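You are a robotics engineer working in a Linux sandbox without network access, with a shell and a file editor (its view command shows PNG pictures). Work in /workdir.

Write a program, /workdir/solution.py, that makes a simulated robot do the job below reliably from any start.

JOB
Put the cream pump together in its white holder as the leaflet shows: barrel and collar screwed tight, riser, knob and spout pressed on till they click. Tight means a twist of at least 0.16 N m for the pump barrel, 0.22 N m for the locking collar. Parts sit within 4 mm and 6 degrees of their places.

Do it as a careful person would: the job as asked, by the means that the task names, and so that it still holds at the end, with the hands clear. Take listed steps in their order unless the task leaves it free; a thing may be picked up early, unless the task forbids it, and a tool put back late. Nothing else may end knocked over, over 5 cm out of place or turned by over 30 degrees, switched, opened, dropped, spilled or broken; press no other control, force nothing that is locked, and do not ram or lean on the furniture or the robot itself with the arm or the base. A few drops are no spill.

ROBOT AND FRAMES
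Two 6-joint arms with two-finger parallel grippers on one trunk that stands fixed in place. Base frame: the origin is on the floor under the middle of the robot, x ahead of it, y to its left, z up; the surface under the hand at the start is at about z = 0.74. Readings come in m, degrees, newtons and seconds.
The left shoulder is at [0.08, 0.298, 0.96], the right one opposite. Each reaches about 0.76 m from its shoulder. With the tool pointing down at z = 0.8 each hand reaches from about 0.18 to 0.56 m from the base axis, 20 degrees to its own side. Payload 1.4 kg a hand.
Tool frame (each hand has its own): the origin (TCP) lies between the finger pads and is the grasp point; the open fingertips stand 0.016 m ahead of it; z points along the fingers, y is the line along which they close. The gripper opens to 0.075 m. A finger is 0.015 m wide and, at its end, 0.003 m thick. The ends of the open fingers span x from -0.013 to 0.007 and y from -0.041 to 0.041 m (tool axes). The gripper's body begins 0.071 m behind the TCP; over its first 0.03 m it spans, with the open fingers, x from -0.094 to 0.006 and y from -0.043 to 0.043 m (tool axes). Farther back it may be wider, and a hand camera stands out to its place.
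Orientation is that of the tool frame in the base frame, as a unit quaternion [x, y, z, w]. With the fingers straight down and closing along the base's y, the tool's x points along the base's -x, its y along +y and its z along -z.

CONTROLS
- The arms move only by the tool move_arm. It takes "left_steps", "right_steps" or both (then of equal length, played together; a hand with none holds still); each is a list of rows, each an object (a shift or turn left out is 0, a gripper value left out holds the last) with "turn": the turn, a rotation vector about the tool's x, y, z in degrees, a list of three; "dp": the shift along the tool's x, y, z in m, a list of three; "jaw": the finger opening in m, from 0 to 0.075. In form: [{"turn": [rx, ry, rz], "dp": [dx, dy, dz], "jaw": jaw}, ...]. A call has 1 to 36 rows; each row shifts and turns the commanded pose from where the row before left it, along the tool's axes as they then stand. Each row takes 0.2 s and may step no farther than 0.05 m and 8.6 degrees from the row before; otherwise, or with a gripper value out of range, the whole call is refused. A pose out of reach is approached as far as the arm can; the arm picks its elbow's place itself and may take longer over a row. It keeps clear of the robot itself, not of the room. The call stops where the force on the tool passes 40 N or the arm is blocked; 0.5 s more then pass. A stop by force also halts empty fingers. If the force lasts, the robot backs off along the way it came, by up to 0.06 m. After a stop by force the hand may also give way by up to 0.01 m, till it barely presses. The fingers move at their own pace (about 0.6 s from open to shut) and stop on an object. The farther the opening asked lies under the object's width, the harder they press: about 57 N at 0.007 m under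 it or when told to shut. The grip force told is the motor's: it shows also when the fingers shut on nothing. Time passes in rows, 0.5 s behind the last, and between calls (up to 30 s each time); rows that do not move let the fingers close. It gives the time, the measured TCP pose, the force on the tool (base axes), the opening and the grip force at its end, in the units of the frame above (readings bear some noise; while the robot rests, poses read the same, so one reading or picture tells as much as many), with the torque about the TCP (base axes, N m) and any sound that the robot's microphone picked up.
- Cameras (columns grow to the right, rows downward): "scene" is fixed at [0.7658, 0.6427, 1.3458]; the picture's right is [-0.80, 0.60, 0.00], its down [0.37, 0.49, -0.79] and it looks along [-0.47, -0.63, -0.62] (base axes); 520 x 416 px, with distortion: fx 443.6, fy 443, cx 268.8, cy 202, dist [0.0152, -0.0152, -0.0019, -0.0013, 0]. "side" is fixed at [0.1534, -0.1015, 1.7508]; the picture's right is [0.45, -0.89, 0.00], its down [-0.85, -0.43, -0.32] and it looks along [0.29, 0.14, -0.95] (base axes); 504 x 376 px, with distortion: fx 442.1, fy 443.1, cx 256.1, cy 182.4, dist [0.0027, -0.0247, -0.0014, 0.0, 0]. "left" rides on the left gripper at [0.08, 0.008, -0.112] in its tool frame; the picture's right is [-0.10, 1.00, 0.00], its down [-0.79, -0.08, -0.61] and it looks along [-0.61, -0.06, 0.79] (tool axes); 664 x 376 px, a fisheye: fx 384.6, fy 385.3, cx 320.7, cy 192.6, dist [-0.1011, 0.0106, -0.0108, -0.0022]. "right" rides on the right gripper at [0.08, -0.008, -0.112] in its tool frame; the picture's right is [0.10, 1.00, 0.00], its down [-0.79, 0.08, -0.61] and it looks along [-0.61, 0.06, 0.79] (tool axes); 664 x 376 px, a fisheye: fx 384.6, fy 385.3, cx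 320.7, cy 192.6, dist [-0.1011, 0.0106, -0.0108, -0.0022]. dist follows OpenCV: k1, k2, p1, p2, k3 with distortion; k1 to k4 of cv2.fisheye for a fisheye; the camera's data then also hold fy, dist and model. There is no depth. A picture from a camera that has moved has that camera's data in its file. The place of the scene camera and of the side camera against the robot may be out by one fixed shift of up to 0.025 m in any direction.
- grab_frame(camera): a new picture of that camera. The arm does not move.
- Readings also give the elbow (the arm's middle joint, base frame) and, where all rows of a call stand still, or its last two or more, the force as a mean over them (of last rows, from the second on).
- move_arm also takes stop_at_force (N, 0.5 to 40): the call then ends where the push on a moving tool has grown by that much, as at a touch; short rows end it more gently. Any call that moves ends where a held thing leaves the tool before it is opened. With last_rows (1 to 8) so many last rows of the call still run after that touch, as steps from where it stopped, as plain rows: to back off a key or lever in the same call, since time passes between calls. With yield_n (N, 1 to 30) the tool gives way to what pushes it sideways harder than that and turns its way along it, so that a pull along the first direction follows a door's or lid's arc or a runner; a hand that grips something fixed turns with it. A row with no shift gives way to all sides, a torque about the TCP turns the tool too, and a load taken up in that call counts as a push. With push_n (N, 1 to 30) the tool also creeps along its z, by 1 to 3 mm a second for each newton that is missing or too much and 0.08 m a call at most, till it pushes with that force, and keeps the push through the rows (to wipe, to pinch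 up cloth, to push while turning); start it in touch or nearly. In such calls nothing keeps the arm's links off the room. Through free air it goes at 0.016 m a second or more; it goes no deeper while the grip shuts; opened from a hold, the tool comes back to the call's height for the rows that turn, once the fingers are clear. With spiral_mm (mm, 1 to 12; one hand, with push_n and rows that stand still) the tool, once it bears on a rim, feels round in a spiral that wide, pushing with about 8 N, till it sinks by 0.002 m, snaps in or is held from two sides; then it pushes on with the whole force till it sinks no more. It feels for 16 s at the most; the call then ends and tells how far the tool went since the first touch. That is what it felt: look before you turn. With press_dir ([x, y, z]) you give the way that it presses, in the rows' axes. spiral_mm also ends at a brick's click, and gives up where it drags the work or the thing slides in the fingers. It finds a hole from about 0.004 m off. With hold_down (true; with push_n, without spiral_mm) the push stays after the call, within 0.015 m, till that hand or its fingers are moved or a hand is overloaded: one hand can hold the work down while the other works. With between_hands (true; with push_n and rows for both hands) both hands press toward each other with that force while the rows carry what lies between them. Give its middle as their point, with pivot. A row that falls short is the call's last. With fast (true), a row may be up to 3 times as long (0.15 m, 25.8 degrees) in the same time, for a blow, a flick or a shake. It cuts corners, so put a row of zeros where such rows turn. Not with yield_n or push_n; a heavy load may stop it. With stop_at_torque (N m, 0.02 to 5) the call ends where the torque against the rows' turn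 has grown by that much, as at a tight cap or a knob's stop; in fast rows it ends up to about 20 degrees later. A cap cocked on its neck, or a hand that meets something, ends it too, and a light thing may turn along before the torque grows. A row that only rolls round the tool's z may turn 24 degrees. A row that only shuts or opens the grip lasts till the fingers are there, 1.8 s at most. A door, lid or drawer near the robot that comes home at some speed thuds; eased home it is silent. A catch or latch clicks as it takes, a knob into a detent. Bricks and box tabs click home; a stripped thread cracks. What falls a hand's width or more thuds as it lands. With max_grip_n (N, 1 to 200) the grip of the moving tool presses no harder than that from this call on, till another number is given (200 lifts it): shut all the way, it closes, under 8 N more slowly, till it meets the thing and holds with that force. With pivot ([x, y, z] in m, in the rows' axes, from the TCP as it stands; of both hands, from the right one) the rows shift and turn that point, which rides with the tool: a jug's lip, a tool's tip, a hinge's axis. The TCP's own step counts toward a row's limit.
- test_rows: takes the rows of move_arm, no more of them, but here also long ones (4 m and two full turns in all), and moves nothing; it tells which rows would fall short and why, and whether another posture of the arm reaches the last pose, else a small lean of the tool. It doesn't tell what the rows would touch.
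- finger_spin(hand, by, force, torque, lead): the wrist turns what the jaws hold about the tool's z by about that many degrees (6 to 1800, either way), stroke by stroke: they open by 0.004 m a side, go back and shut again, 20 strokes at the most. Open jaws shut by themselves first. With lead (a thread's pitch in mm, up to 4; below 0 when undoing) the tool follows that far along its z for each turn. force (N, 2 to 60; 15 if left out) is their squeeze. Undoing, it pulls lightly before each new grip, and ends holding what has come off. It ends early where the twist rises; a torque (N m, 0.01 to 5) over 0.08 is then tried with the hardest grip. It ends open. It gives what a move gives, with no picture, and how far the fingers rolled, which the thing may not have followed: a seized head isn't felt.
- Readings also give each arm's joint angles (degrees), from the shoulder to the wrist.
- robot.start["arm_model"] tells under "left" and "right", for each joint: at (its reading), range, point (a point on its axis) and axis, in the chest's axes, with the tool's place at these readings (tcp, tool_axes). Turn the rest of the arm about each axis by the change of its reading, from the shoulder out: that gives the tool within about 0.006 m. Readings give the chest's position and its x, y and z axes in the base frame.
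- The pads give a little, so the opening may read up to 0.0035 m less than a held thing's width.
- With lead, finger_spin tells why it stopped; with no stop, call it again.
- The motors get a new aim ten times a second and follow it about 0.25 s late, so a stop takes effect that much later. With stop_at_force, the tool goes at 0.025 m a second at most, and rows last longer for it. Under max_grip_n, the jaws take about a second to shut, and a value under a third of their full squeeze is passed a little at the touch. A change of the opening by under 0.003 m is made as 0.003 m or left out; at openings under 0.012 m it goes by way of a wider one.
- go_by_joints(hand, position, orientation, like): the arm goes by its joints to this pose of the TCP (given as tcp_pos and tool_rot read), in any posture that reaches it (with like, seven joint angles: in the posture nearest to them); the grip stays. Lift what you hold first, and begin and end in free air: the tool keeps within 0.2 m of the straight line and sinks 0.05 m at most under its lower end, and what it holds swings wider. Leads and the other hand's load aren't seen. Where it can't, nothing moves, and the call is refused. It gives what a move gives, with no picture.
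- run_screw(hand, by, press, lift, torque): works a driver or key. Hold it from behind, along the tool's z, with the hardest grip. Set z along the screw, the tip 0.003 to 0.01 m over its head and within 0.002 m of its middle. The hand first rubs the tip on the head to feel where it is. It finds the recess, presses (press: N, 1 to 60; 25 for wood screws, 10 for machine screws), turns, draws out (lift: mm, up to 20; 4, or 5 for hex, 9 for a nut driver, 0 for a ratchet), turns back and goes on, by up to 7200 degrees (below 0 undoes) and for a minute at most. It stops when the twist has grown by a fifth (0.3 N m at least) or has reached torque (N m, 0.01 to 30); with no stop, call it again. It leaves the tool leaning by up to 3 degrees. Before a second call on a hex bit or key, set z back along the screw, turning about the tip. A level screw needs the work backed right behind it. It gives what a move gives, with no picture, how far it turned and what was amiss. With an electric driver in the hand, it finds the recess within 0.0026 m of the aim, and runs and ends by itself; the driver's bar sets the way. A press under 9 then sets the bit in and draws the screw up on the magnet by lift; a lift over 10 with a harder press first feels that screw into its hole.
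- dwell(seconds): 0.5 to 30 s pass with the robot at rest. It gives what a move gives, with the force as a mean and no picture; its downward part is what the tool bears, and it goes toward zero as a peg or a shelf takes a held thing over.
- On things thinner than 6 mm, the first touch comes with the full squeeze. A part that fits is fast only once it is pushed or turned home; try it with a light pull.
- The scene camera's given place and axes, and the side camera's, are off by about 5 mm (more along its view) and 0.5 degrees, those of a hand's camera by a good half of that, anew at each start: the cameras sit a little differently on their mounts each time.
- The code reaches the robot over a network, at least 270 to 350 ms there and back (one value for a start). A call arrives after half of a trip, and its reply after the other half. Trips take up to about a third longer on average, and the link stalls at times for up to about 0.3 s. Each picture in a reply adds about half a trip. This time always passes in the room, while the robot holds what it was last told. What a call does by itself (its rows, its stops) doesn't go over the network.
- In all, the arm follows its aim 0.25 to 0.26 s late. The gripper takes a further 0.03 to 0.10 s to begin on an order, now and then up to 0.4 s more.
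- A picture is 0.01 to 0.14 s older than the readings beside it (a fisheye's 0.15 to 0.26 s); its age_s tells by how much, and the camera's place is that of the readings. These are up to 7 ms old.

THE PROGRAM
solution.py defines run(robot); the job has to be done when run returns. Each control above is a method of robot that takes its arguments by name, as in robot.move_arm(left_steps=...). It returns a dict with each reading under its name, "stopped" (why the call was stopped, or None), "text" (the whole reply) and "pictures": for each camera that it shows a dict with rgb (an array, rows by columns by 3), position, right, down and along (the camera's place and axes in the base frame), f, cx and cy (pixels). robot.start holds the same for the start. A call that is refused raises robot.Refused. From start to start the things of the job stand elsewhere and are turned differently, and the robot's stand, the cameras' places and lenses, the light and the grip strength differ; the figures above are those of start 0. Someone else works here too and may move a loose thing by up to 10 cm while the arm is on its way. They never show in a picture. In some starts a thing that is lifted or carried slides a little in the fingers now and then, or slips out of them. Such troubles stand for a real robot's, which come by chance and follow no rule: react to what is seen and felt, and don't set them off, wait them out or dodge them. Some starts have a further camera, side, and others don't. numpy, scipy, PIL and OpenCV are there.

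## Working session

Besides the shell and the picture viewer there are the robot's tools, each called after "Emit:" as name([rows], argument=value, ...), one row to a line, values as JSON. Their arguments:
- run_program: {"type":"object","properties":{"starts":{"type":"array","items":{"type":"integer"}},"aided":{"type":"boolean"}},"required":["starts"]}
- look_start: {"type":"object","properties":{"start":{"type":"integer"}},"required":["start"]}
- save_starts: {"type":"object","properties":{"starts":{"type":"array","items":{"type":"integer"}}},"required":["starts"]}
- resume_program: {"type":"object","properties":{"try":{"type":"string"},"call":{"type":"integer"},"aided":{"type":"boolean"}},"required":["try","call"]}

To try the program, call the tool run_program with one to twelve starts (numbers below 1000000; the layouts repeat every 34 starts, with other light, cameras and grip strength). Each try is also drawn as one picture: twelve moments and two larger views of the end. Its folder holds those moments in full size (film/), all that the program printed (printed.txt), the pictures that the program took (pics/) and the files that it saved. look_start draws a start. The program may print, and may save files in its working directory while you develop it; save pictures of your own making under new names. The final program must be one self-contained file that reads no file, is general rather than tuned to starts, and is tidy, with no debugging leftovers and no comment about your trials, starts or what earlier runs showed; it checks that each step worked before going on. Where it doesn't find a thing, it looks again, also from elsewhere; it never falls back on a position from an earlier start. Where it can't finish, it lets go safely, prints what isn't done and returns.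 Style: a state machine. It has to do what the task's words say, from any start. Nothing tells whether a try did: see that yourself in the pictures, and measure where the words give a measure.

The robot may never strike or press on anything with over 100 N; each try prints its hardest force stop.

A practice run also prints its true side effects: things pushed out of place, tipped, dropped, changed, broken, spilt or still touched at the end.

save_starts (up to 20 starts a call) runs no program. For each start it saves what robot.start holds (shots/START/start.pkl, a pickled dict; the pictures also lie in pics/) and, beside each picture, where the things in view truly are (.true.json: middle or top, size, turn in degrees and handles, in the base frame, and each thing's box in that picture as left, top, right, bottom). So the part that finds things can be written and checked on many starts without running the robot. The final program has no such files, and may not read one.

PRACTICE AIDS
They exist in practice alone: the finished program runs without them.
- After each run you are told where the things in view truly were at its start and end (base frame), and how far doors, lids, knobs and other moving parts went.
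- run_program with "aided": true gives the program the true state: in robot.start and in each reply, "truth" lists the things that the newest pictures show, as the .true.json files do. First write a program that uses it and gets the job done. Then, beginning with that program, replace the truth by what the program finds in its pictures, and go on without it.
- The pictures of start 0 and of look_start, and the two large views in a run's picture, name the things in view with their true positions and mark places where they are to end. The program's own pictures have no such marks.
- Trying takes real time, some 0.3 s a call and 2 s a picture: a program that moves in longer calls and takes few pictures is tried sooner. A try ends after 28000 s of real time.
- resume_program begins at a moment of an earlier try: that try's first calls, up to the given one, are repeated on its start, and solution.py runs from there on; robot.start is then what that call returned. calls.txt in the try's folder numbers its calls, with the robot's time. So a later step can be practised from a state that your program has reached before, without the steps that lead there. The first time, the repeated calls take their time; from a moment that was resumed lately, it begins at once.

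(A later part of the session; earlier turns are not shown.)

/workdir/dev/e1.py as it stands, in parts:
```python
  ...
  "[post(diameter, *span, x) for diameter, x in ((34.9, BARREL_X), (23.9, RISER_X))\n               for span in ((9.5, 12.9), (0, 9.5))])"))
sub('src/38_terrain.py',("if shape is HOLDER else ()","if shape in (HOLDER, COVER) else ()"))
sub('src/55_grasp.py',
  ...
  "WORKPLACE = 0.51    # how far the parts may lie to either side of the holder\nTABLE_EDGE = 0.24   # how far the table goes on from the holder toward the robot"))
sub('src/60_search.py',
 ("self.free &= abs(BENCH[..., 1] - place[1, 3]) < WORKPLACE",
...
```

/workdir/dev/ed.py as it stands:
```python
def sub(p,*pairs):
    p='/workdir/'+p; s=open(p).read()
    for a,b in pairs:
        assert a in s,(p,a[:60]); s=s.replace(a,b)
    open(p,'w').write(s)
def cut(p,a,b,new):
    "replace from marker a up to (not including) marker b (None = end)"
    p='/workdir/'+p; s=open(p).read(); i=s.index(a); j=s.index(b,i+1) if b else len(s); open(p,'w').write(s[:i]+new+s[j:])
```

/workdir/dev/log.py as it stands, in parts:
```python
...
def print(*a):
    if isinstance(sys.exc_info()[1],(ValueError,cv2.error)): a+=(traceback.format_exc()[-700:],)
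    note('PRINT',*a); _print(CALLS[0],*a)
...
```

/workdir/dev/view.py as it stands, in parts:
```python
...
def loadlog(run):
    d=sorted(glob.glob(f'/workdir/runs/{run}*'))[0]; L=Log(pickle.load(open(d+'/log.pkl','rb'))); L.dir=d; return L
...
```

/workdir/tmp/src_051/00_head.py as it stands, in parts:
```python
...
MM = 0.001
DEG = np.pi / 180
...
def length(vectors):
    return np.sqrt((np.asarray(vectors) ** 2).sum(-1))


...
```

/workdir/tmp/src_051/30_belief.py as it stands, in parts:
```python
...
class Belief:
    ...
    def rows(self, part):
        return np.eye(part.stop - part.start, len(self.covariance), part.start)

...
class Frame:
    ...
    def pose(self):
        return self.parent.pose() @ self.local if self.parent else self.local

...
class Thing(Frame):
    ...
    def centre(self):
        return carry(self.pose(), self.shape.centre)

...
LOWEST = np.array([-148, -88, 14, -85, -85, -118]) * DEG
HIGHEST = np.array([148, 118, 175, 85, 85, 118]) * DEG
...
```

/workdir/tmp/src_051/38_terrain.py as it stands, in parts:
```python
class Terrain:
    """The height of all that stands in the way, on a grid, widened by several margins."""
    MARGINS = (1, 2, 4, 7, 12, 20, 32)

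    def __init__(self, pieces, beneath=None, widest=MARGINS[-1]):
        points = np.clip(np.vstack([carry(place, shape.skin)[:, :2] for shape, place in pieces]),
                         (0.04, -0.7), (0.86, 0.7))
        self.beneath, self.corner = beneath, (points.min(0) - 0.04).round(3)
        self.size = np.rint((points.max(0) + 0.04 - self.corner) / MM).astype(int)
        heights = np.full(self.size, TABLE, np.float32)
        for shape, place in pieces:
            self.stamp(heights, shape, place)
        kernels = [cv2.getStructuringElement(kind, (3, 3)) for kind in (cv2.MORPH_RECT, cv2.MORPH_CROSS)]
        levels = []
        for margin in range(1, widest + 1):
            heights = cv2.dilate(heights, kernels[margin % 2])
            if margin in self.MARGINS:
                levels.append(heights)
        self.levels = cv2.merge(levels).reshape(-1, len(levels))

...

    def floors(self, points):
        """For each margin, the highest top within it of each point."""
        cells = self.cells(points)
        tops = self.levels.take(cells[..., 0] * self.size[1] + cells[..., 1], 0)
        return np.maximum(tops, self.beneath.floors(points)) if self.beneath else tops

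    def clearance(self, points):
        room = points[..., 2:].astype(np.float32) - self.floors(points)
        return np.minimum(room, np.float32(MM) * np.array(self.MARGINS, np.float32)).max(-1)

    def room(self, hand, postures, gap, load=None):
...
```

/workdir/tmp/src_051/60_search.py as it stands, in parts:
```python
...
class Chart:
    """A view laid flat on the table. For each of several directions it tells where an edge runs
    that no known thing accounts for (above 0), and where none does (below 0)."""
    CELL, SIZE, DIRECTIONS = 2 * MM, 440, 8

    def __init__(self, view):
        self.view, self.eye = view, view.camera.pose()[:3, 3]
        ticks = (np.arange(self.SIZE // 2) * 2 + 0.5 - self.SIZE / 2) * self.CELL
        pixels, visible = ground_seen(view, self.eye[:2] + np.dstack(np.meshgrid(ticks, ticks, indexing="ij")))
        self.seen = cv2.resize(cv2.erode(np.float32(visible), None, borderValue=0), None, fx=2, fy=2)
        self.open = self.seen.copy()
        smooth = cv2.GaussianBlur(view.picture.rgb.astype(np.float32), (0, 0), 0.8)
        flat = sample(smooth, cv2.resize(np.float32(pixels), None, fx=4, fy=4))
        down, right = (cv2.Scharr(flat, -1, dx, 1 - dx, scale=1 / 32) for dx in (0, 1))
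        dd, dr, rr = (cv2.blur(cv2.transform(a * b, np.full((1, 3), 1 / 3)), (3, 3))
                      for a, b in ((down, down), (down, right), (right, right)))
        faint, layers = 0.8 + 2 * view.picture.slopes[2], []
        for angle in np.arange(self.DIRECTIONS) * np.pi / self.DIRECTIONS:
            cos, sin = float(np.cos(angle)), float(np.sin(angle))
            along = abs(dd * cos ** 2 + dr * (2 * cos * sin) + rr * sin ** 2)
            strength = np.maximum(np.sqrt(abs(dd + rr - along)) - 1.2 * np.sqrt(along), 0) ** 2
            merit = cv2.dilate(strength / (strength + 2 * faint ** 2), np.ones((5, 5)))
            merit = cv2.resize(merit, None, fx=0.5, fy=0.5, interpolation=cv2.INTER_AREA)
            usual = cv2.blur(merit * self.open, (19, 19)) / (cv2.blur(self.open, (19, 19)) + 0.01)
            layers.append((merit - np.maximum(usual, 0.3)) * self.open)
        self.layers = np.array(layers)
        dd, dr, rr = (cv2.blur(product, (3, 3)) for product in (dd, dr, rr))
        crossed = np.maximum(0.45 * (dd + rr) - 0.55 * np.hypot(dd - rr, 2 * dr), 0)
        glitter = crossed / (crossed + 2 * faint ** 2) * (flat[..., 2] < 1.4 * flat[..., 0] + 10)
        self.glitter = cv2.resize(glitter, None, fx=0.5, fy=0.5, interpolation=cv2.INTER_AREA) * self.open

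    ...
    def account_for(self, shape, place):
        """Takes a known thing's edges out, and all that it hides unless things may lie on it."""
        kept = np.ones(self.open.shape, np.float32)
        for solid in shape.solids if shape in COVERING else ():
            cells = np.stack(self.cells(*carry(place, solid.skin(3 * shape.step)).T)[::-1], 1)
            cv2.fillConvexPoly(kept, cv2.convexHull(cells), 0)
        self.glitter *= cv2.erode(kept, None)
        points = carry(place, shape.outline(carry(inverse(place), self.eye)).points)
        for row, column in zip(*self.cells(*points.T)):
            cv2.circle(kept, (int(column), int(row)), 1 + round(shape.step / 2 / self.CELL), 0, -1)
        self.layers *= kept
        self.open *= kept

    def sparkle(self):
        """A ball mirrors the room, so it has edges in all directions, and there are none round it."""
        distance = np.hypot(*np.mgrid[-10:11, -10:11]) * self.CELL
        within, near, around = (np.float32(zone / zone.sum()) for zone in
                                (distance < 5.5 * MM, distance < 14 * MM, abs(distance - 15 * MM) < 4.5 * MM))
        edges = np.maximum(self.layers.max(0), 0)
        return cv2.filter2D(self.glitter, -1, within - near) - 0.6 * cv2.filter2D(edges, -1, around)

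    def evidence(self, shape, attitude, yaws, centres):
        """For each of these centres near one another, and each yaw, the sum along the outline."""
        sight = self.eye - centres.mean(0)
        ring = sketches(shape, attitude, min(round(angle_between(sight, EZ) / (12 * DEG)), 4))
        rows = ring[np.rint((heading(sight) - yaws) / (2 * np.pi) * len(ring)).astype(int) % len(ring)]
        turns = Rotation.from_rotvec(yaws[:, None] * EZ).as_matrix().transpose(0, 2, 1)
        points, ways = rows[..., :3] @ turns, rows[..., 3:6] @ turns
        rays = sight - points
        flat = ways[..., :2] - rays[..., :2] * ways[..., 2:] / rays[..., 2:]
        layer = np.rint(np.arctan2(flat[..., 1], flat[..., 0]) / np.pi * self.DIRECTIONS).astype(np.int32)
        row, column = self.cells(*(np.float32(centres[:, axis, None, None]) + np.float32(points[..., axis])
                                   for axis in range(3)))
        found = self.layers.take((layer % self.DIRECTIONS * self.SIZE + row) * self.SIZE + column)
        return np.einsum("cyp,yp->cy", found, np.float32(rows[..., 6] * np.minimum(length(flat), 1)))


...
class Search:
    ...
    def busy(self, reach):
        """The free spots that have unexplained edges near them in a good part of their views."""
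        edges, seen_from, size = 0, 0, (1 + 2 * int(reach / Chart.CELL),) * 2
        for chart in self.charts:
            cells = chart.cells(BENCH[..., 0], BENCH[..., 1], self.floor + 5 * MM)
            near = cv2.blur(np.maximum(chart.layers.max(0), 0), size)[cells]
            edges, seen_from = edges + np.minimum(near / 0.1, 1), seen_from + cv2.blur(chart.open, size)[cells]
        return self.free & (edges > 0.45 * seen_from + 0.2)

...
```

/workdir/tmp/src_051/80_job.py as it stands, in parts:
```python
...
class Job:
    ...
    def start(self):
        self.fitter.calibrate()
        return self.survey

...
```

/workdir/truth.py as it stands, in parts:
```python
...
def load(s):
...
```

```bash
cd /workdir && cat src/50_arm.py src/35_hand.py; cat dev/surv.py dev/snap.py
```

```text
# ---------------------------------------------------------------------------------------------
# Moving an arm.
# ---------------------------------------------------------------------------------------------

class Setback(Exception):
    """Something did not go as planned, and the step has to be tried anew."""


OPEN, SHUT = 0.075, 0.0


def joint_line(start, end, step=5 * DEG):
    count = 1 + int(abs(end - start).max() / step)
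    return np.linspace(start, end, count + 1)[1:]


class Arm:
    def __init__(self, robot, world, hand):
        self.robot, self.world, self.hand, self.name = robot, world, hand, hand.name
        self.command, self.reply = hand.reading, robot.start
        self.halted = self.clicked = False
        self.partner = self.load = self.grasp = self.origin = None
        self.parking = np.array([45 * hand.side, -12, 108, 66, 0, 0]) * DEG

    def call(self, control, **arguments):
        reply = self.reply = getattr(self.robot, control)(**arguments)
        for name, hand in self.world.hands.items():
            turn = Rotation.from_quat(reply[name + "_tool_rot"]).as_matrix()
            hand.arrive(pose(turn, reply[name + "_tcp_pos"]), reply[name + "_finger_gap"])
        self.halted = bool(reply["stopped"]) or "out of reach" in reply["text"]
        if self.halted:
            self.command = self.hand.reading
        self.clicked |= "snap" in str(reply.get("heard"))
        if self.load and self.hand.gap < 5 * MM:
            thing, self.load = self.load, None
            thing.lose()
            raise Setback(f"the {thing.name} slipped out of the fingers")

    def force(self):
        return np.array(self.reply[self.name + "_force"])

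    def torque_about(self, point):
        """The torque with which the tool turns clockwise about an upright through this point."""
        lever = self.hand.pose()[:3, 3] - point
        return (self.reply[self.name + "_wrist_torque"] + np.cross(lever, self.force()))[2]

    def tool_for(self, place):
        """The tool pose that brings the held thing to this pose."""
        return place @ inverse(self.load.local)

    def play(self, commands, step=0.04, jaw=None, rest=0, **options):
        """Sends the command through these poses. Tells whether it was halted on the way."""
        rows = []
        for goal in commands:
            whole = to_twist(inverse(self.command) @ goal)
            count = 1 + int(max(length(whole[:3]) / (8 * DEG), length(whole[3:]) / step))
            for remaining in range(count, 0, -1):
                twist = to_twist(inverse(self.command) @ goal) / remaining
                self.command = self.command @ from_twist(twist)
                rows.append({"turn": (twist[:3] / DEG).tolist(), "dp": twist[3:].tolist()})
        rows += [{"turn": [0, 0, 0], "dp": [0, 0, 0]} for _ in range(rest)]
        if jaw is not None:
            rows[0]["jaw"] = float(np.clip(jaw, SHUT, OPEN))
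        for first in range(0, len(rows), 36):
            options[self.name + "_steps"] = rows[first:first + 36]
            self.call("move_arm", **options)
            if self.halted:
                break
        return self.halted

    def strain(self):
        """How far the tool is held off its command, in base axes. The arm acts like a spring."""
        return self.hand.reading[:3, 3] - self.command[:3, 3]

    def trim(self, share=0.6):
        """In free air, takes what the tool is off its command for an error of the joints."""
        self.command = blend(self.command, self.hand.reading, share)

    def posture_for(self, tool):
        posture = self.hand.kinematics.solve(tool)
        if self.hand.leeway(posture) < 0:
            raise Setback(f"out of the {self.name} arm's reach")
        return posture

    def glide(self, *tools, **options):
        """Moves through these true poses in straight lines."""
        return self.play([self.hand.reading_at(self.posture_for(tool)) for tool in tools], **options)

    def push(self, shift, **options):
        """Shifts the command from where it stands, along the true axes of the base."""
        goal = self.hand.reading_at(self.posture_for(shifted(*shift) @ self.hand.pose()))
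        return self.play([goal @ inverse(self.hand.reading) @ self.command], **options)

    def settle(self, tool, within=0.6 * MM, point=(0, 0, 0), tries=5):
        """Glides through free air till this point of the tool is there (its height matters less),
        or till the tool bears on something."""
        for _ in range(tries):
            miss = (carry(tool, point) - carry(self.hand.pose(), point)) * (1, 1, 0.4)
            turn = to_twist(inverse(self.hand.pose()) @ tool)[:3]
            if length(miss) < within and length(turn) < 0.7 * DEG or self.force()[2] > 11:
                break
            if self.glide(tool, step=0.015) or length(self.strain()) > 8 * MM:
                raise Setback(f"the {self.name} hand met something")
            self.trim()

    def jaws(self, gap, **options):
        self.play([self.command], jaw=gap, **options)
        return self.hand.gap

    def ease(self):
        """Stops pressing."""
        if length(self.strain()) > 2 * MM:
            self.play([self.hand.reading], step=5 * MM)

    def release(self, support):
        """Leaves the held thing on another or on the table, and lifts the hand clear."""
        self.ease()
        self.load.attach(support)
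        self.load = None
        self.jaws(self.hand.gap + 0.011)
        self.follow(self.way_up(self.hand.posture())[1:3])

    def back_off(self):
        """Lifts the empty hand out from among things."""
        self.ease()
        way = self.way_up(self.hand.posture())
        if len(way) > 1 and self.world.terrain().room(self.hand, way[:1], self.hand.gap) < 5 * MM:
            self.follow(way[1:3])

    def way_up(self, posture):
        """Postures above this one, 20 mm apart, with the tool leaning out where it has to."""
        kinematics, way = self.hand.kinematics, [posture]
        leans = [turned((np.sin(posture[0]), -np.cos(posture[0]), 0), lean * DEG) for lean in range(25)]
        while len(way) < 13:
            tool = shifted(z=0.02) @ kinematics.forward(way[-1])
            postures = kinematics.solve(np.array([about(tool[:3, 3], lean) @ tool for lean in leans]))
            fine = self.hand.leeway(postures) > min(3 * DEG, self.hand.leeway(way[-1]))
            if not fine.any() or tool[2, 3] > 1.08:
                break
            way.append(postures[fine.argmax()])
        return np.array(way)

    def route(self, goal, jaw=None):
        """Two lists of postures that lead to the goal: up, and then across and down while the
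        fingers go to `jaw`. None if all ways are blocked."""
        terrain = self.world.terrain([self.load], self.partner.hand)
        load, gap = self.load and (self.load.shape, self.load.local), self.hand.gap
        gaps = [gap] if jaw is None or abs(jaw - gap) < 3 * MM else np.linspace(gap, jaw, 3)

        def room(postures, openings):
            return np.min([self.hand.spacing(postures, self.partner.hand),
                           *(terrain.room(self.hand, postures, opening, load) for opening in openings)], 0)

        def passable(way, openings):
            rooms = room(way, openings)
            return np.flatnonzero(np.minimum.accumulate(rooms) >= min(rooms[0], 0) - 2 * MM)

        up, down = self.way_up(self.hand.posture()), self.way_up(goal)
        pairs = sorted(itertools.product(passable(up, gaps[:1]), passable(down, gaps)), key=sum)
        leaving, arriving = room(up, gaps), room(down, gaps)
        for need, (rise, fall) in itertools.product((12 * MM, 5 * MM, 0), pairs):
            if (min(leaving[rise], arriving[fall]) >= need
                    and room(joint_line(up[rise], down[fall], 2 * DEG), gaps).min() >= need):
                first = int(np.argmax(np.minimum.accumulate(leaving[rise::-1])[::-1] >= need))
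                way = [*up[1:rise + 1], *joint_line(up[rise], down[fall]), *down[:fall][::-1]]
                return way[:first * (len(gaps) > 1)], way[first * (len(gaps) > 1):]
        return None

    def go(self, goal, jaw=None):
        """Goes to a posture through free air, if there is a way."""
        route = self.route(goal, jaw)
        if route:
            if route[0]:
                self.follow(route[0])
            self.follow(route[1], jaw=jaw)
            if jaw is not None and abs(self.hand.gap - jaw) > 6 * MM:
                self.jaws(jaw)
        return route is not None

    def travel(self, goal, jaw=None):
        """Goes to a posture, after the other arm has made way if it must."""
        if not self.go(goal, jaw):
            self.partner.park()
            if not self.go(goal, jaw):
                raise Setback(f"no free way for the {self.name} arm")

    def follow(self, postures, **options):
        if self.play([self.hand.reading_at(posture) for posture in postures], rest=2, **options):
            raise Setback(f"the {self.name} arm was stopped")
        self.trim(0.8)

    def above(self, tool, gap, need):
        """The lowest posture over this pose at which the empty hand has that much room."""
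        way = self.way_up(self.posture_for(tool))
        roomy = self.world.terrain().room(self.hand, way, gap) > need
        return way[roomy.argmax() if roomy.any() else -1]

    def parked(self):
        return bool(abs(self.hand.posture() - self.parking).max() < 5 * DEG)

    def park(self):
        """Goes out of the way, if need be after the other arm."""
        if not (self.parked() or self.go(self.parking) or self.partner.load):
            self.partner.go(self.partner.parking)
            self.go(self.parking)

    def eye(self):
        return self.hand.camera.pose()[:3, 3]

    def picture(self):
        data = self.robot.grab_frame(camera=self.name)["pictures"][self.name]
        self.hand.arrive(camera_pose(data) @ inverse(self.hand.mount), self.hand.gap)
        return Picture(data, self.hand.gap)


def camera_pose(data):
    axes = np.array([data["right"], data["down"], data["along"]], float).T
    return pose(Rotation.from_matrix(axes).as_matrix(), data["position"])


class Hand:
    """The true tool frame. The arm's base is a little off its place, and each joint is off its
    reading by a constant, by its sag under the weight beyond it, and by some play that changes
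    as the arm moves."""
    OFFSETS = np.array([0.1, 1.5, 1.5, 2.5, 1.5, 3.5]) * DEG
    SAG, SAG_SPREAD = np.array([1, 3.5, 5, 5]) * DEG, np.array([1, 4, 4, 4]) * DEG
    PLAY = np.array([0.2, 0.2, 0.2, 0.25, 0.25, 0.25]) * DEG

    def __init__(self, belief, name, start):
        self.belief, self.name, self.side = belief, name, 1 if name == "left" else -1
        self.nominal = Kinematics(shifted(0.06, 0.3 * self.side, 0.96))
        self.base = Frame(belief, None, self.nominal.base, spread(1.2, 10))
        model = start["arm_model"][name]
        tool = pose(Rotation.from_matrix(np.array(model["tool_axes"]).T).as_matrix(),
                    np.add(model["tcp"], start["chest position"]))
        self.mount = inverse(tool) @ camera_pose(start["pictures"][name])
        self.lens = Lens(start["pictures"][name])
        self.errors = np.r_[np.zeros(6), self.SAG, np.zeros(6)]
        self.part = belief.enrol(self, np.r_[self.OFFSETS, self.SAG_SPREAD, self.PLAY])
        self.play = slice(self.part.stop - 6, self.part.stop)
        self.joints = np.array([0, 30, 100, 50, 0, 0]) * DEG
        belief.constrain(self.jacobian()[3:], 4 * MM)
        self.reading, self.joints = tool, self.nominal.solve(tool)
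        self.gap = start[name + "_finger_gap"]
        self.camera = Frame(belief, self, self.mount.copy(), spread(0.2, (1.8, 1.8, 3.8)))

    @property
    def kinematics(self):
        return Kinematics(self.base.local)

    def influence(self, joints):
        """How the errors act on the joints in this posture."""
        _, shoulder, elbow, wrist, yaw, _, tool = self.nominal.links(joints)
        masses = [(carry(tool, (-0.04, 0, -0.11)), 1.0), (0.4 * elbow[:3, 3] + 0.6 * wrist[:3, 3], 1.0),
                  (0.5 * shoulder[:3, 3] + 0.5 * elbow[:3, 3], 1.4)]
        hinges = (shoulder, 1, 3), (elbow, 1, 2), (wrist, 1, 1), (yaw, 0, 1)
        loads = [np.cross(EZ, sum(mass * (point - frame[:3, 3]) for point, mass in masses[:count]))
                 @ frame[:3, axis] for frame, axis, count in hinges]
        return np.c_[np.eye(6), np.eye(6)[:, 1:5] * (np.array(loads) - (0.7, 0.38, 0, 0)), np.eye(6)]

    def posture(self):
        """The true joint angles."""
        return self.joints + self.influence(self.joints) @ self.errors

    def reading_at(self, posture):
        """What the tool's pose will read in this true posture."""
        joints = posture
        for _ in range(2):
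            joints = posture - self.influence(joints) @ self.errors
        return self.nominal.forward(joints)

    def leeway(self, postures):
        """How far the joint nearest to its limit is from it. The elbow's last degrees count for
        less, as they add little reach."""
        offsets = self.errors[:6]
        spare = np.minimum(postures - np.maximum(offsets, 0) - LOWEST, HIGHEST - postures + np.minimum(offsets, 0))
        bend = postures[..., 2] - max(offsets[2], 0) - LOWEST[2]
        spare[..., 2] = np.minimum(spare[..., 2], 0.5 * bend * abs(bend))
        return np.nan_to_num(spare, nan=-1).min(-1)

    def spacing(self, postures, other):
        """By how much the forearm and wrist are farther from the other arm's than they must be."""
        def axis(hand, joints):
            elbow, wrist, yaw = (link[..., :3, 3] for link in hand.kinematics.links(joints)[2:5])
            return np.stack([*np.linspace(elbow, wrist, 6), yaw], -2)

        return length(axis(self, postures)[:, :, None] - axis(other, other.posture())).min((1, 2)) - 0.168

    def pose(self):
        return self.kinematics.forward(self.posture())

    def jacobian(self):
        joints = self.kinematics.rates(self.posture()) @ self.influence(self.joints)
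        return joints @ self.belief.rows(self.part) + adjoint(seen(self, self.base)) @ self.base.jacobian()

    def nudge(self, step):
        self.errors = self.errors + step

    def wobble(self):
        rates = self.belief.rows(self.play).T * self.PLAY
        return rates @ rates.T

    def arrive(self, reading, gap):
        """Takes a new reading. The farther the arm went, the less is known of its play."""
        joints = self.nominal.solve(reading, 0)
        moved = np.maximum(abs(joints - self.joints) - 0.1 * DEG, 0)
        kept = np.exp(-(moved / (15 * DEG)) ** 1.5 - (moved.max() / (40 * DEG)) ** 1.5)
        self.reading, self.joints, self.gap = reading, joints, gap
        self.errors[-6:] *= kept
        self.belief.rewrite(self.play, kept[:, None] * self.belief.rows(self.play),
                            np.diag((1 - kept ** 2) * self.PLAY ** 2))

    def pieces(self, posture=None, gap=None):
        """The shapes of hand and arm with their poses, in one posture or in several."""
        links = self.kinematics.links(self.posture() if posture is None else posture)
        half = (self.gap if gap is None else gap) / 2
        return [(CAMERA, links[-1]), (PALM, links[-1]),
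                *((shape, links[-1] @ shifted(y=side * half)) for side, shape in FINGERS.items()),
                *((shape, links[index]) for index, shape in LINKS.items())]


"surv.py cache RUN.. : replay first surveys -> tmp/sv/*.pkl (world + kept views, before take_stock) ; replay(L,call)"
from snap import *
from s4 import P,U
def replay_log(L,call=4):
    job=thaw(L,call,'survey'); W=job.world; views=[]
    end=next(e[1] for e in L if e[0]=='note' and e[1]>call and e[2].startswith('     holder'))
    for e in L:
        if e[0]=='call' and call<e[1]<=end:
            if e[2]=='move_arm': at_call(W,[e],e[1])
            else:
                h=W.hands[e[3]['camera']]; h.arrive(camera_pose(e[4]['pictures'][h.name])@inverse(h.mount),h.gap); p=picture_at(L,e[1]); p.gap=h.gap; views.append(View(W,h,p).keep())
    return W,views
def stock(name): return U(open(f'/workdir/tmp/sv/{name}.pkl','rb')).load()
NAMES=lambda:[os.path.basename(f)[:-4] for f in sorted(glob.glob('/workdir/tmp/sv/*.pkl'))]
def truth_in(W,s):
    "true centres mapped into the belief's frame"
    T=named(load(s%34)); ns=[n for n in T if 'ball' not in n and 'board' not in n and W.things[n].known and length(W.things[n].centre()[:2]-T[n]['centre'][:2])<0.02]
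    A=np.array([[*T[n]['centre'][:2],1] for n in ns]); B=np.array([W.things[n].centre()[:2] for n in ns])
    c=A[:,:2].mean(0); R=np.linalg.lstsq(np.vstack([np.c_[A[:,:2]-c,A[:,2]],np.diag([.15,.15,0])]),np.vstack([B-A[:,:2],np.zeros((3,2))]),rcond=None)[0]
    return {n:np.r_[t['centre'][:2]+np.r_[t['centre'][:2]-c,1]@R,t['centre'][2]] for n,t in T.items()}
if __name__=='__main__':
    import s1
    os.makedirs('/workdir/tmp/sv',exist_ok=True); SEARCH_ORDER=SEARCH_ORDER[:-2]; import lib; lib.SEARCH_ORDER=SEARCH_ORDER
    for d in [d for a in sys.argv[1:] for d in sorted(glob.glob(f'/workdir/runs/{a}'))]:
        name=os.path.basename(d); s=int(name.split('start')[1])
        W,views=s1.replay(s) if name.startswith('030') else replay_log(loadlog(name+'/../'+name))
        take_stock(W,views); P(open(f'/workdir/tmp/sv/{name}.pkl','wb')).dump((W,views)); print(name,len(views),flush=True)
from view import *
import io
def thaw(L,call,state=None,robot=None):
    e=[e for e in L if e[0]=='snap' and e[1]==call and state in (None,e[2])][-1]
    class U(pickle.Unpickler):
        def persistent_load(s,k): return robot if k=='ROBOT' else Exception if k=='REFUSED' else eval(k)
        def find_class(s,m,n): return globals()[n] if n in globals() and not m.startswith(('numpy','builtins')) else super().find_class(m,n)
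    return U(io.BytesIO(e[3])).load()
def tilt(t): return angle_between(t[:3,2],-EZ)/DEG
def topview(W,centre,size=0.3,n=430):
    ter=W.terrain(); g=np.moveaxis(np.mgrid[size/2:-size/2:n*1j,size/2:-size/2:n*1j],0,-1)+centre[:2]
    h=ter.floors(g)[...,0]; return cv2.applyColorMap(np.uint8(np.clip(np.sqrt(np.maximum(h-TABLE,0)/0.2),0,1)*255),cv2.COLORMAP_TURBO)[...,::-1].copy()
def at_call(W,L,n):
    r=[e for e in L if e[0]=='call' and e[1]<=n and e[2]=='move_arm'][-1][4]
    for name,h in W.hands.items(): h.arrive(pose(Rotation.from_quat(r[name+'_tool_rot']).as_matrix(),r[name+'_tcp_pos']),r[name+'_finger_gap'])
```

```bash
cd /workdir/dev && python - <<'EOF'
from ed import *
sub('src/60_search.py',
('''    CELL, SIZE, DIRECTIONS = 2 * MM, 440, 8
''','''    CELL, SIZE, DIRECTIONS, GRADES = 2 * MM, 440, 8, 120
'''),
('''            layers.append((merit - np.maximum(usual, 0.3)) * self.open)
''','''            layers.append(np.int8(np.rint((merit - np.maximum(usual, 0.3)) * self.open * self.GRADES)))
'''),
('''        self.layers *= kept
        self.open *= kept
''','''        self.layers *= kept > 0
        self.open *= kept

    def edges(self):
        return np.maximum(self.layers.max(0), 0) / np.float32(self.GRADES)
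'''),
('''        edges = np.maximum(self.layers.max(0), 0)
        return cv2.filter2D(self.glitter, -1, within - near) - 0.6 * cv2.filter2D(edges, -1, around)
''','''        return cv2.filter2D(self.glitter, -1, within - near) - 0.6 * cv2.filter2D(self.edges(), -1, around)
'''),
('''        return np.einsum("cyp,yp->cy", found, np.float32(rows[..., 6] * np.minimum(length(flat), 1)))
''','''        weights = rows[..., 6] * np.minimum(length(flat), 1) / self.GRADES
        return np.einsum("cyp,yp->cy", np.float32(found), np.float32(weights))
'''),
('''cv2.blur(np.maximum(chart.layers.max(0), 0), size)[cells]''','''cv2.blur(chart.edges(), size)[cells]'''))
EOF
cat >> mem.py <<'EOF'
for t in W.things.values(): print(t.name,(t.centre()*1e3).round(),end='; ')
EOF
python mem.py 051_start109; grep -A14 "^44      holder\|^4[0-9]      holder" ../runs/051_start109/notes.txt | cut -c8- | tr '\n' ';'
```

```text
log 102
views 120 120
stock 256 280 56.885936498999996 {'World.fit': (101, 85), 'Chart.__init__': (141, 78), 'Terrain.__init__': (88, 84), 'Search.candidates': (116, 84)}
after 256 26
plan 0 260 295 {'Terrain.__init__': (104, 33), 'Terrain.room': (102, 68)}
plan 3 258 326 {'Terrain.__init__': (104, 33), 'Terrain.room': (134, 70)}
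plan 7 258 326 {'Terrain.__init__': (104, 33), 'Terrain.room': (106, 72)}
viewpoints 258 326 {'Terrain.__init__': (114, 43), 'Terrain.room': (117, 83)} 34
holder [493. -99. 749.]; left board [459. 146. 744.]; right board [ 491. -334.  744.]; leaflet [ 806. -100.  872.]; body [300. 166. 759.]; first ball [396. 191. 755.]; second ball [414. 109. 755.]; barrel [ 351. -101.  759.]; riser [ 539. -344.  811.]; spring [324.  55. 751.]; plunger [393. 317. 777.]; cover [ 425. -254.  754.]; collar [ 614. -125.  751.]; knob [ 529. -276.  760.]; spout [ 525. -417.  780.];  holder [493. -99. 749.] t0 y-90; left board [459. 146. 744.] t0 y-91; right board [ 491. -334.  744.] t0 y-102; leaflet [ 806. -100.  872.] t1 y-96; body [300. 166. 759.] t1 y94; first ball [396. 191. 755.] t0 y0; second ball [414. 109. 755.] t0 y0; barrel [ 351. -101.  759.] t90 y-158; riser [ 539. -344.  811.] t1 y-102; spring [324.  55. 751.] t90 y179; plunger [393. 317. 777.] t1 y-0; cover [ 425. -254.  754.] t1 y-45; collar [ 614. -125.  751.] t0 y-0; knob [ 529. -276.  760.] t0 y0; spout [ 525. -417.  780.] t1 y-102;
```

```bash
cd /workdir && awk '$1>=660 && $1<=900' runs/051_start110/notes.txt | grep -v "    look" | cut -c1-190 | head -60; cat dev/tq3.py
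```

```text
820   > move_arm None right hand out of reach, approached as far as the arm can: row 2 (row 2: joint 6 at its end (1 is at the shoulder); short by 0.008 m and 5.0 degrees)
820 PRINT Setback: the collar does not get tight.
820 == recover collar t=1397 cpu=149 mem=386
820 == check collar t=1397 cpu=149 mem=386
823   > move_arm None right hand out of reach, approached as far as the arm can: row 1 (row 1: joint 6 at its end (1 is at the shoulder); short by 0.015 m and 5.0 degrees)
823 PRINT Setback: the right arm was stopped.
823 == recover collar t=1403 cpu=150 mem=386
823 == check collar t=1403 cpu=150 mem=386
825   < watch right True
826   < measure True [-0.5 -0.7 -0.  -0.3  0.1  1.5] strain [1.2 1.3 0.5] F [-3. -3.  0.] gap 74.5
826 == regrip collar t=1411 cpu=151 mem=386
835   < grip strain [-0.3  0.8 -0.2] F [1. 1. 0.] gap 47.9 off [-0.2  0.1  0.2  0.1  0.5  0.7]
835 == fasten collar t=1426 cpu=153 mem=386
843   < screw None [-1.   0.  -0.   0.4 -2.7 -0.2] strain [-1.1 -1.1  3.9] F [ 6.  2. 10.] gap 46.7
843 == check collar t=1440 cpu=153 mem=386
848   < watch right True
849   < measure True [-0.4 -0.5 -0.  -0.3  0.2  1.7] strain [ 0.7 -0.9  0.4] F [ 1. -1.  2.] gap 74.5
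849 == advance collar t=1452 cpu=155 mem=386
849 PRINT The collar is in place.
849 == plan knob t=1452 cpu=155 mem=386
849   plan knob [ 353. -297.  758.] t1 y-56 | right cost 1.1 at [ 0.  0. 18.] tilt 20>20 seat
849 == fetch knob t=1452 cpu=155 mem=386
857   < grip strain [-0.3 -0.6  0.1] F [0. 0. 3.] gap 34.6 off [-0.  -0.1  0.1 -0.6  0.2 -0.8]
859 == insert knob t=1471 cpu=157 mem=386
864   < watch left True
881   < align None [-0.2 -0.1  0.   0.2 -0.4 18.2] strain [ 0.1 -0.   0.3] F [1. 2. 1.] gap 34.6
881   < offer None [-0.2 -0.1  0.   0.2 -0.4 18.2] strain [ 0.1 -0.   0.3] F [1. 2. 1.] gap 34.6
885   < lower True [-0.1 -0.6  0.   1.4 -0.4  1.5] strain [0.9 0.9 2.5] F [3. 3. 8.] gap 34.6
885 == fasten knob t=1513 cpu=160 mem=386
899   > move_arm None heard: snap
899   < press None [-0.  -0.1 -0.  -0.1  0.5 -2.8] strain [ 9.2 12.2 12.7] F [-3. -3. 16.] gap 34.6
899 == check knob t=1528 cpu=160 mem=386
"tq3.py RUNS : end of each screwing as angle:torque, | = new grip"
from view import *
import os
for run in sorted(r for r in os.listdir('../runs') if r.startswith(tuple(sys.argv[1:]))):
    L=loadlog(run); C={e[1]:e for e in L if e[0]=='call'}; cur=[]; part=''
    for e in L:
        if e[0]=='note' and e[2].startswith('== fasten'): part=e[2].split()[2]; cur=[]
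        if e[0]=='torque': cur.append((e[1],e[2]))
        if e[0]=='note' and '< screw' in e[2]:
            ang=0;last=0;out=[]
            for c,x in cur:
                rows=C[c][3].get('left_steps') or C[c][3]['right_steps']; ang+=sum(length(r['turn']) for r in rows)
                out.append(('| ' if c!=last+1 else '')+('%.0f:'%ang if x>=0.7 else '')+'%.0f'%(x*100)); last=c
            i=next(k for k,(c,x) in enumerate(cur) if x>0.25); o=out[max(i-1,0):]
            print(run[4:],part[:3],' '.join(o if len(o)<34 else [t for t in o[:-20] if ':' in t]+['..']+o[-20:]))
```

```bash
cd /workdir/dev && python - <<'EOF'
from ed import *
sub('src/38_terrain.py',
('''    MARGINS = (1, 2, 4, 7, 12, 20, 32)
''','''    MARGINS = (1, 2, 4, 7, 12, 20, 32)
    GRAIN = 0.1 * MM
'''),
('''        levels = []
''','''        heights, levels = np.int16(heights / self.GRAIN + 0.5), []
'''),
('''    def floors(self, points):
        """For each margin, the highest top within it of each point."""
        cells = self.cells(points)
        tops = self.levels.take(cells[..., 0] * self.size[1] + cells[..., 1], 0)
        return np.maximum(tops, self.beneath.floors(points)) if self.beneath else tops

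    def clearance(self, points):
        room = points[..., 2:].astype(np.float32) - self.floors(points)
        return np.minimum(room, np.float32(MM) * np.array(self.MARGINS, np.float32)).max(-1)
''','''    def tops(self, points):
        """For each margin, the highest top within it of each point, in grains."""
        cells = self.cells(points)
        tops = self.levels.take(cells[..., 0] * self.size[1] + cells[..., 1], 0)
        return np.maximum(tops, self.beneath.tops(points)) if self.beneath else tops

    def floors(self, points):
        return self.tops(points) * self.GRAIN

    def clearance(self, points):
        room = np.int16(points[..., 2:] / self.GRAIN + 0.5) - self.tops(points)
        return np.minimum(room, np.int16(self.MARGINS) * round(MM / self.GRAIN)).max(-1) * self.GRAIN
'''))
EOF
python mem.py 051_start109 | cut -c1-250; python - <<'EOF'
from view import *
L=loadlog('051_start110')
for e in L:
    if e[0]=='call' and 812<=e[1]<=826 and e[2]=='move_arm':
        r=e[4]; T=pose(Rotation.from_quat(r['right_tool_rot']).as_matrix(),r['right_tcp_pos'])
        print(e[1],r['right_joint angles'],r['right_force'],r['right_wrist_torque'][2],r['right_finger_gap'])
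print(LOWEST/DEG,HIGHEST/DEG)
EOF
sed -n '/class Kinematics/,$p' ../src/30_belief.py; python - <<'EOF'
import pickle
s=pickle.load(open('/workdir/shots/8/start.pkl','rb'))
print([j['range'] for j in s['arm_model']['right']['joints']] if 'joints' in s['arm_model']['right'] else s['arm_model']['right'])
EOF
```

```text
log 102
views 120 120
stock 260 280 57.561700473 {'World.fit': (101, 85), 'Chart.__init__': (141, 78), 'Terrain.__init__': (88, 84), 'Search.candidates': (116, 84)}
after 260 26
plan 0 264 280 {'Terrain.__init__': (68, 33), 'Terrain.room': (74, 49)}
plan 3 268 280 {'Terrain.__init__': (68, 33), 'Terrain.room': (101, 52)}
plan 7 268 280 {'Terrain.__init__': (68, 33), 'Terrain.room': (78, 53)}
viewpoints 268 280 {'Terrain.__init__': (79, 43), 'Terrain.room': (89, 63)} 34
holder [ 493. -100.  749.]; left board [459. 146. 744.]; right board [ 491. -334.  744.]; leaflet [ 806. -100.  872.]; body [301. 166. 759.]; first ball [397. 191. 755.]; second ball [414. 109. 755.]; barrel [ 351. -101.  759.]; riser [ 539. -344.  8
812 [41.8, 31.2, 0.0, 88.4, 45.1, 101.0, 33.8] [-4.7, -3.6, 11.0] 0.61 0.0475
813 [41.9, 31.3, 0.0, 88.3, 45.4, 101.5, 35.5] [-4.0, -2.4, 9.9] 0.61 0.0475
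814 [41.9, 31.5, 0.0, 87.8, 45.9, 101.8, 36.7] [-5.8, -3.0, 9.1] 0.67 0.0475
815 [41.9, 31.8, 0.0, 87.4, 46.5, 102.0, 38.1] [-4.8, -3.1, 8.5] 0.74 0.0475
816 [42.0, 31.7, 0.0, 87.3, 46.7, 102.0, 38.3] [-5.9, -4.6, 0.5] 0.74 0.0475
817 [41.9, 31.4, 0.0, 87.6, 46.2, 102.5, 42.0] [2.2, 2.7, 5.5] 0.04 0.0597
818 [37.6, 42.2, 0.0, 68.0, 77.2, 76.4, -96.3] [-1.1, -8.3, 15.1] -3.28 0.0646
819 [38.2, 42.5, 0.0, 67.4, 83.4, 76.9, -110.5] [-3.4, -10.1, 16.4] -0.31 0.0198
820 [38.8, 41.8, 0.0, 69.0, 82.9, 78.1, -113.7] [4.4, -10.2, 26.0] -0.33 0.0198
821 [38.9, 42.5, 0.0, 68.8, 83.5, 77.6, -114.4] [4.4, -8.2, 19.3] -0.23 0.0308
822 [39.0, 35.4, 0.0, 74.6, 74.8, 71.5, -116.6] [4.8, 2.4, 0.6] -0.1 0.0308
823 [39.0, 35.2, 0.0, 74.8, 74.2, 71.3, -117.1] [5.2, 1.7, 1.0] -0.04 0.0304
824 [38.9, 25.7, 0.0, 80.8, 69.3, 71.1, -117.1] [5.2, 1.9, 0.1] 0.0 0.0304
825 [45.6, 7.1, 0.0, 130.3, -8.6, 89.9, -33.5] [-2.9, -2.9, 0.1] 0.03 0.0745
[-148.  -88.   14.  -85.  -85. -118.] [148. 118. 175.  85.  85. 118.]
class Kinematics:
    def __init__(self, base):
        self.base = base

    def links(self, joints):
        """A frame on the axis of each joint, turned with it, and last the tool's."""
        shifts = [0, EX * SHOULDER_OUT, EZ * UPPER_ARM, (-0.06, 0, 0.245), EZ * WRIST, 0]
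        frames = [self.base]
        for axis, shift, angle in zip(AXES, shifts, np.moveaxis(joints, -1, 0)):
            step, i, j = np.tile(np.eye(4), angle.shape + (1, 1)), (axis + 1) % 3, (axis + 2) % 3
            step[..., i, i] = step[..., j, j] = np.cos(angle)
            step[..., j, i], step[..., i, j], step[..., :3, 3] = np.sin(angle), -np.sin(angle), shift
            frames.append(frames[-1] @ step)
        return frames[1:] + [frames[-1] @ pose(shift=TOOL)]

    def forward(self, joints):
        return self.links(joints)[-1]

    def rates(self, joints):
        """The tool's twist for a turn of each joint."""
        *frames, tool = self.links(joints)
        frames = inverse(tool) @ np.array(frames)
        axes = frames[range(6), :3, AXES]
        return np.c_[axes, np.cross(frames[:, :3, 3], axes)].T

    def solve(self, tools, too_far=np.nan):
        """Joint angles for one tool pose or an array of them. `too_far` stands for the elbow's bend
        where there is none."""
        tools = inverse(self.base) @ tools
        turn = tools[..., :3, :3]
        x, y, z = np.moveaxis(tools[..., :3, 3] - turn @ TOOL, -1, 0)
        swung = np.arctan2(y, x)
        cos, sin = np.cos(swung)[..., None], np.sin(swung)[..., None]
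        outward = cos * turn[..., 0, :] + sin * turn[..., 1, :]
        sideways = cos * turn[..., 1, :] - sin * turn[..., 0, :]
        pitch = np.arctan2(outward[..., 2], turn[..., 2, 2]) % (2 * np.pi)
        out = np.hypot(x, y) - SHOULDER_OUT - WRIST * np.sin(pitch)
        up = z - WRIST * np.cos(pitch)
        bend = (out ** 2 + up ** 2 - UPPER_ARM ** 2 - FOREARM ** 2) / (2 * UPPER_ARM * FOREARM)
        bend = np.where(abs(bend) < 1, np.arccos(np.clip(bend, -1, 1)), too_far)
        shoulder = np.arctan2(out, up) - np.arctan2(FOREARM * np.sin(bend),
                                                    UPPER_ARM + FOREARM * np.cos(bend))
        elbow = bend + ELBOW_BEND
        return np.stack([swung, shoulder, elbow, pitch - shoulder - elbow,
                         -np.arcsin(np.clip(sideways[..., 2], -1, 1)),
                         np.arctan2(sideways[..., 0], sideways[..., 1])], -1)


{'at': [28.27, 11.1, 0.0, 88.36, 80.37, 89.65, 28.1], 'range': [[-148.0, 173.0], [-88.0, 118.0], [0.0, 0.0], [2.0, 175.0], [-88.0, 88.0], [2.0, 178.0], [-118.0, 118.0]], 'point': [[0.06, -0.3, -0.0409], [0.0776, -0.2905, 0.0], [0.0776, -0.2905, 0.0], [0.1223, -0.2664, 0.2591], [0.3439, -0.1473, 0.278], [0.3789, -0.1285, 0.2041], [0.3441, -0.147, 0.1687]], 'axis': [[0.0, 0.0, 1.0], [-0.4736, 0.8807, 0.0], [0.0, 0.0, 0.0], [-0.4736, 0.8807, 0.0], [-0.4736, 0.8807, 0.0], [-0.8807, -0.4736, -0.0031], [-0.0002, 0.0069, -1.0]], 'slides': [False, False, False, False, False, False, False], 'tcp': [0.3001, -0.1462, 0.0377], 'tool_axes': [[-1.0, -0.003, 0.0002], [-0.003, 1.0, 0.0069], [-0.0002, 0.0069, -1.0]]}
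```

```bash
cd /workdir/dev && awk '$1>=590 && $1<=660' ../runs/051_start110/notes.txt | grep -v "    look" | cut -c1-190 | head -30; python - <<'EOF'
from view import *
L=loadlog('051_start110')
for e in L:
    if e[0]=='call' and 620<=e[1]<=822 and e[2]=='move_arm':
        r=e[4]; rows=e[3].get('right_steps')
        if rows and (len(rows)>6 or 'jaw' in rows[0]): print(e[1],len(rows),'%.0f'%sum(length(x['turn']) for x in rows),np.round(r['right_joint angles']).astype(int),np.round(r['right_force']),r['right_wrist_torque'][2],r['right_finger_gap'],r['right_tcp_pos'])
EOF
ls ../runs/051_start110/film
```

```text
593   < lower True [-0.2 -0.2 -0.2 -0.2 -0.1  2.2] strain [-0.   0.2  4.8] F [3. 2. 8.] gap 55.5
593 == fasten cover t=1043 cpu=142 mem=386
593 == check cover t=1043 cpu=142 mem=386
597   < measure True [ 1.8 11.2 -0.3 -2.   0.2  0.6] strain [ 0.3 -0.1  0.1] F [-0.  0. -3.] gap 66.5
597 == advance cover t=1048 cpu=142 mem=386
597 PRINT The cover is in place.
597 == plan collar t=1048 cpu=142 mem=386
597   plan collar [ 488. -256.  758.] t3 y129 | right cost 2.7 at [ 0.  0. 12.] tilt 17>20 seat
597 == fetch collar t=1048 cpu=143 mem=386
607   < grip strain [-2.5  0.9  0.2] F [5. 0. 3.] gap 46.7 off [-0.1 -0.   0.2 -0.1  0.1 -0.1]
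609 == insert collar t=1071 cpu=145 mem=386
614   < watch left True
622   < align None [-0.5  0.1 -0.   0.2 -1.6 60.4] strain [ 0.5  0.2 -0. ] F [-6. -4. -3.] gap 46.7
622   < offer None [-0.5  0.1 -0.   0.2 -1.6 60.4] strain [ 0.5  0.2 -0. ] F [-6. -4. -3.] gap 46.7
633   < lower True [-0.2 -0.5 -0.   0.2  0.3  9.9] strain [-1.3 -0.3  3.9] F [ 4.  2. 11.] gap 46.7
633 == fasten collar t=1113 cpu=147 mem=386
644 1 0 [ 42  41   0  70  75 109 108] [0. 0. 0.] -0.01 0.0597 [0.3884, -0.018, 0.8834]
645 31 217 [  39   42    0   68   77   72 -114] [-5. -4. -2.] -0.07 0.0597 [0.3928, -0.0179, 0.8827]
646 1 0 [  39   43    0   67   78   72 -114] [1. 0. 2.] 0.01 0.0471 [0.3933, -0.018, 0.8824]
661 1 0 [ 43  39   0  74  70 109  98] [2. 2. 1.] 0.0 0.0593 [0.3853, -0.0155, 0.8815]
662 30 208 [  38   43    0   67   77   72 -114] [-7. -4. -0.] -0.04 0.0593 [0.3937, -0.0182, 0.8799]
664 1 0 [  39   43    0   67   77   72 -114] [-0. -2.  0.] -0.01 0.0467 [0.3926, -0.0182, 0.8795]
679 1 0 [ 43  39   0  74  69 109  98] [-1. -0.  1.] 0.0 0.0597 [0.3859, -0.0157, 0.8789]
680 30 208 [  39   43    0   68   76   72 -114] [-5. -4. -0.] -0.04 0.0597 [0.3928, -0.0186, 0.877]
682 1 0 [  39   43    0   68   77   72 -114] [-1. -1.  1.] 0.02 0.0471 [0.3929, -0.0187, 0.8782]
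697 1 0 [ 43  39   0  74  69 108  98] [-1.  0.  1.] -0.01 0.0589 [0.3859, -0.0152, 0.8773]
698 30 208 [  39   43    0   68   77   72 -114] [5. 3. 0.] 0.0 0.0589 [0.3929, -0.0184, 0.8769]
699 1 0 [  38   43    0   68   77   72 -114] [1. 0. 0.] 0.01 0.0475 [0.3925, -0.0192, 0.8763]
765 1 0 [ 43  40   0  73  70 108 100] [2. 1. 2.] 0.05 0.0593 [0.3844, -0.0141, 0.8761]
766 31 212 [  39   43    0   68   77   72 -114] [5. 3. 4.] -0.07 0.0593 [0.3928, -0.0181, 0.876]
767 1 0 [  39   43    0   68   76   72 -114] [5. 3. 4.] 0.0 0.0475 [0.3924, -0.0182, 0.8762]
817 1 0 [ 42  31   0  88  46 102  42] [2. 3. 6.] 0.04 0.0597 [0.3862, -0.0172, 0.8762]
818 22 154 [ 38  42   0  68  77  76 -96] [-1. -8. 15.] -3.28 0.0646 [0.3951, -0.0457, 0.8831]
819 1 0 [  38   42    0   67   83   77 -110] [ -3. -10.  16.] -0.31 0.0198 [0.3817, -0.0502, 0.885]
821 1 0 [  39   42    0   69   84   78 -114] [ 4. -8. 19.] -0.23 0.0308 [0.3761, -0.0493, 0.8803]
00_0s.png
01_52s.png
02_101s.png
03_185s.png
04_260s.png
05_371s.png
06_574s.png
07_808s.png
08_1061s.png
09_1244s.png
10_1456s.png
11_1649s.png
```

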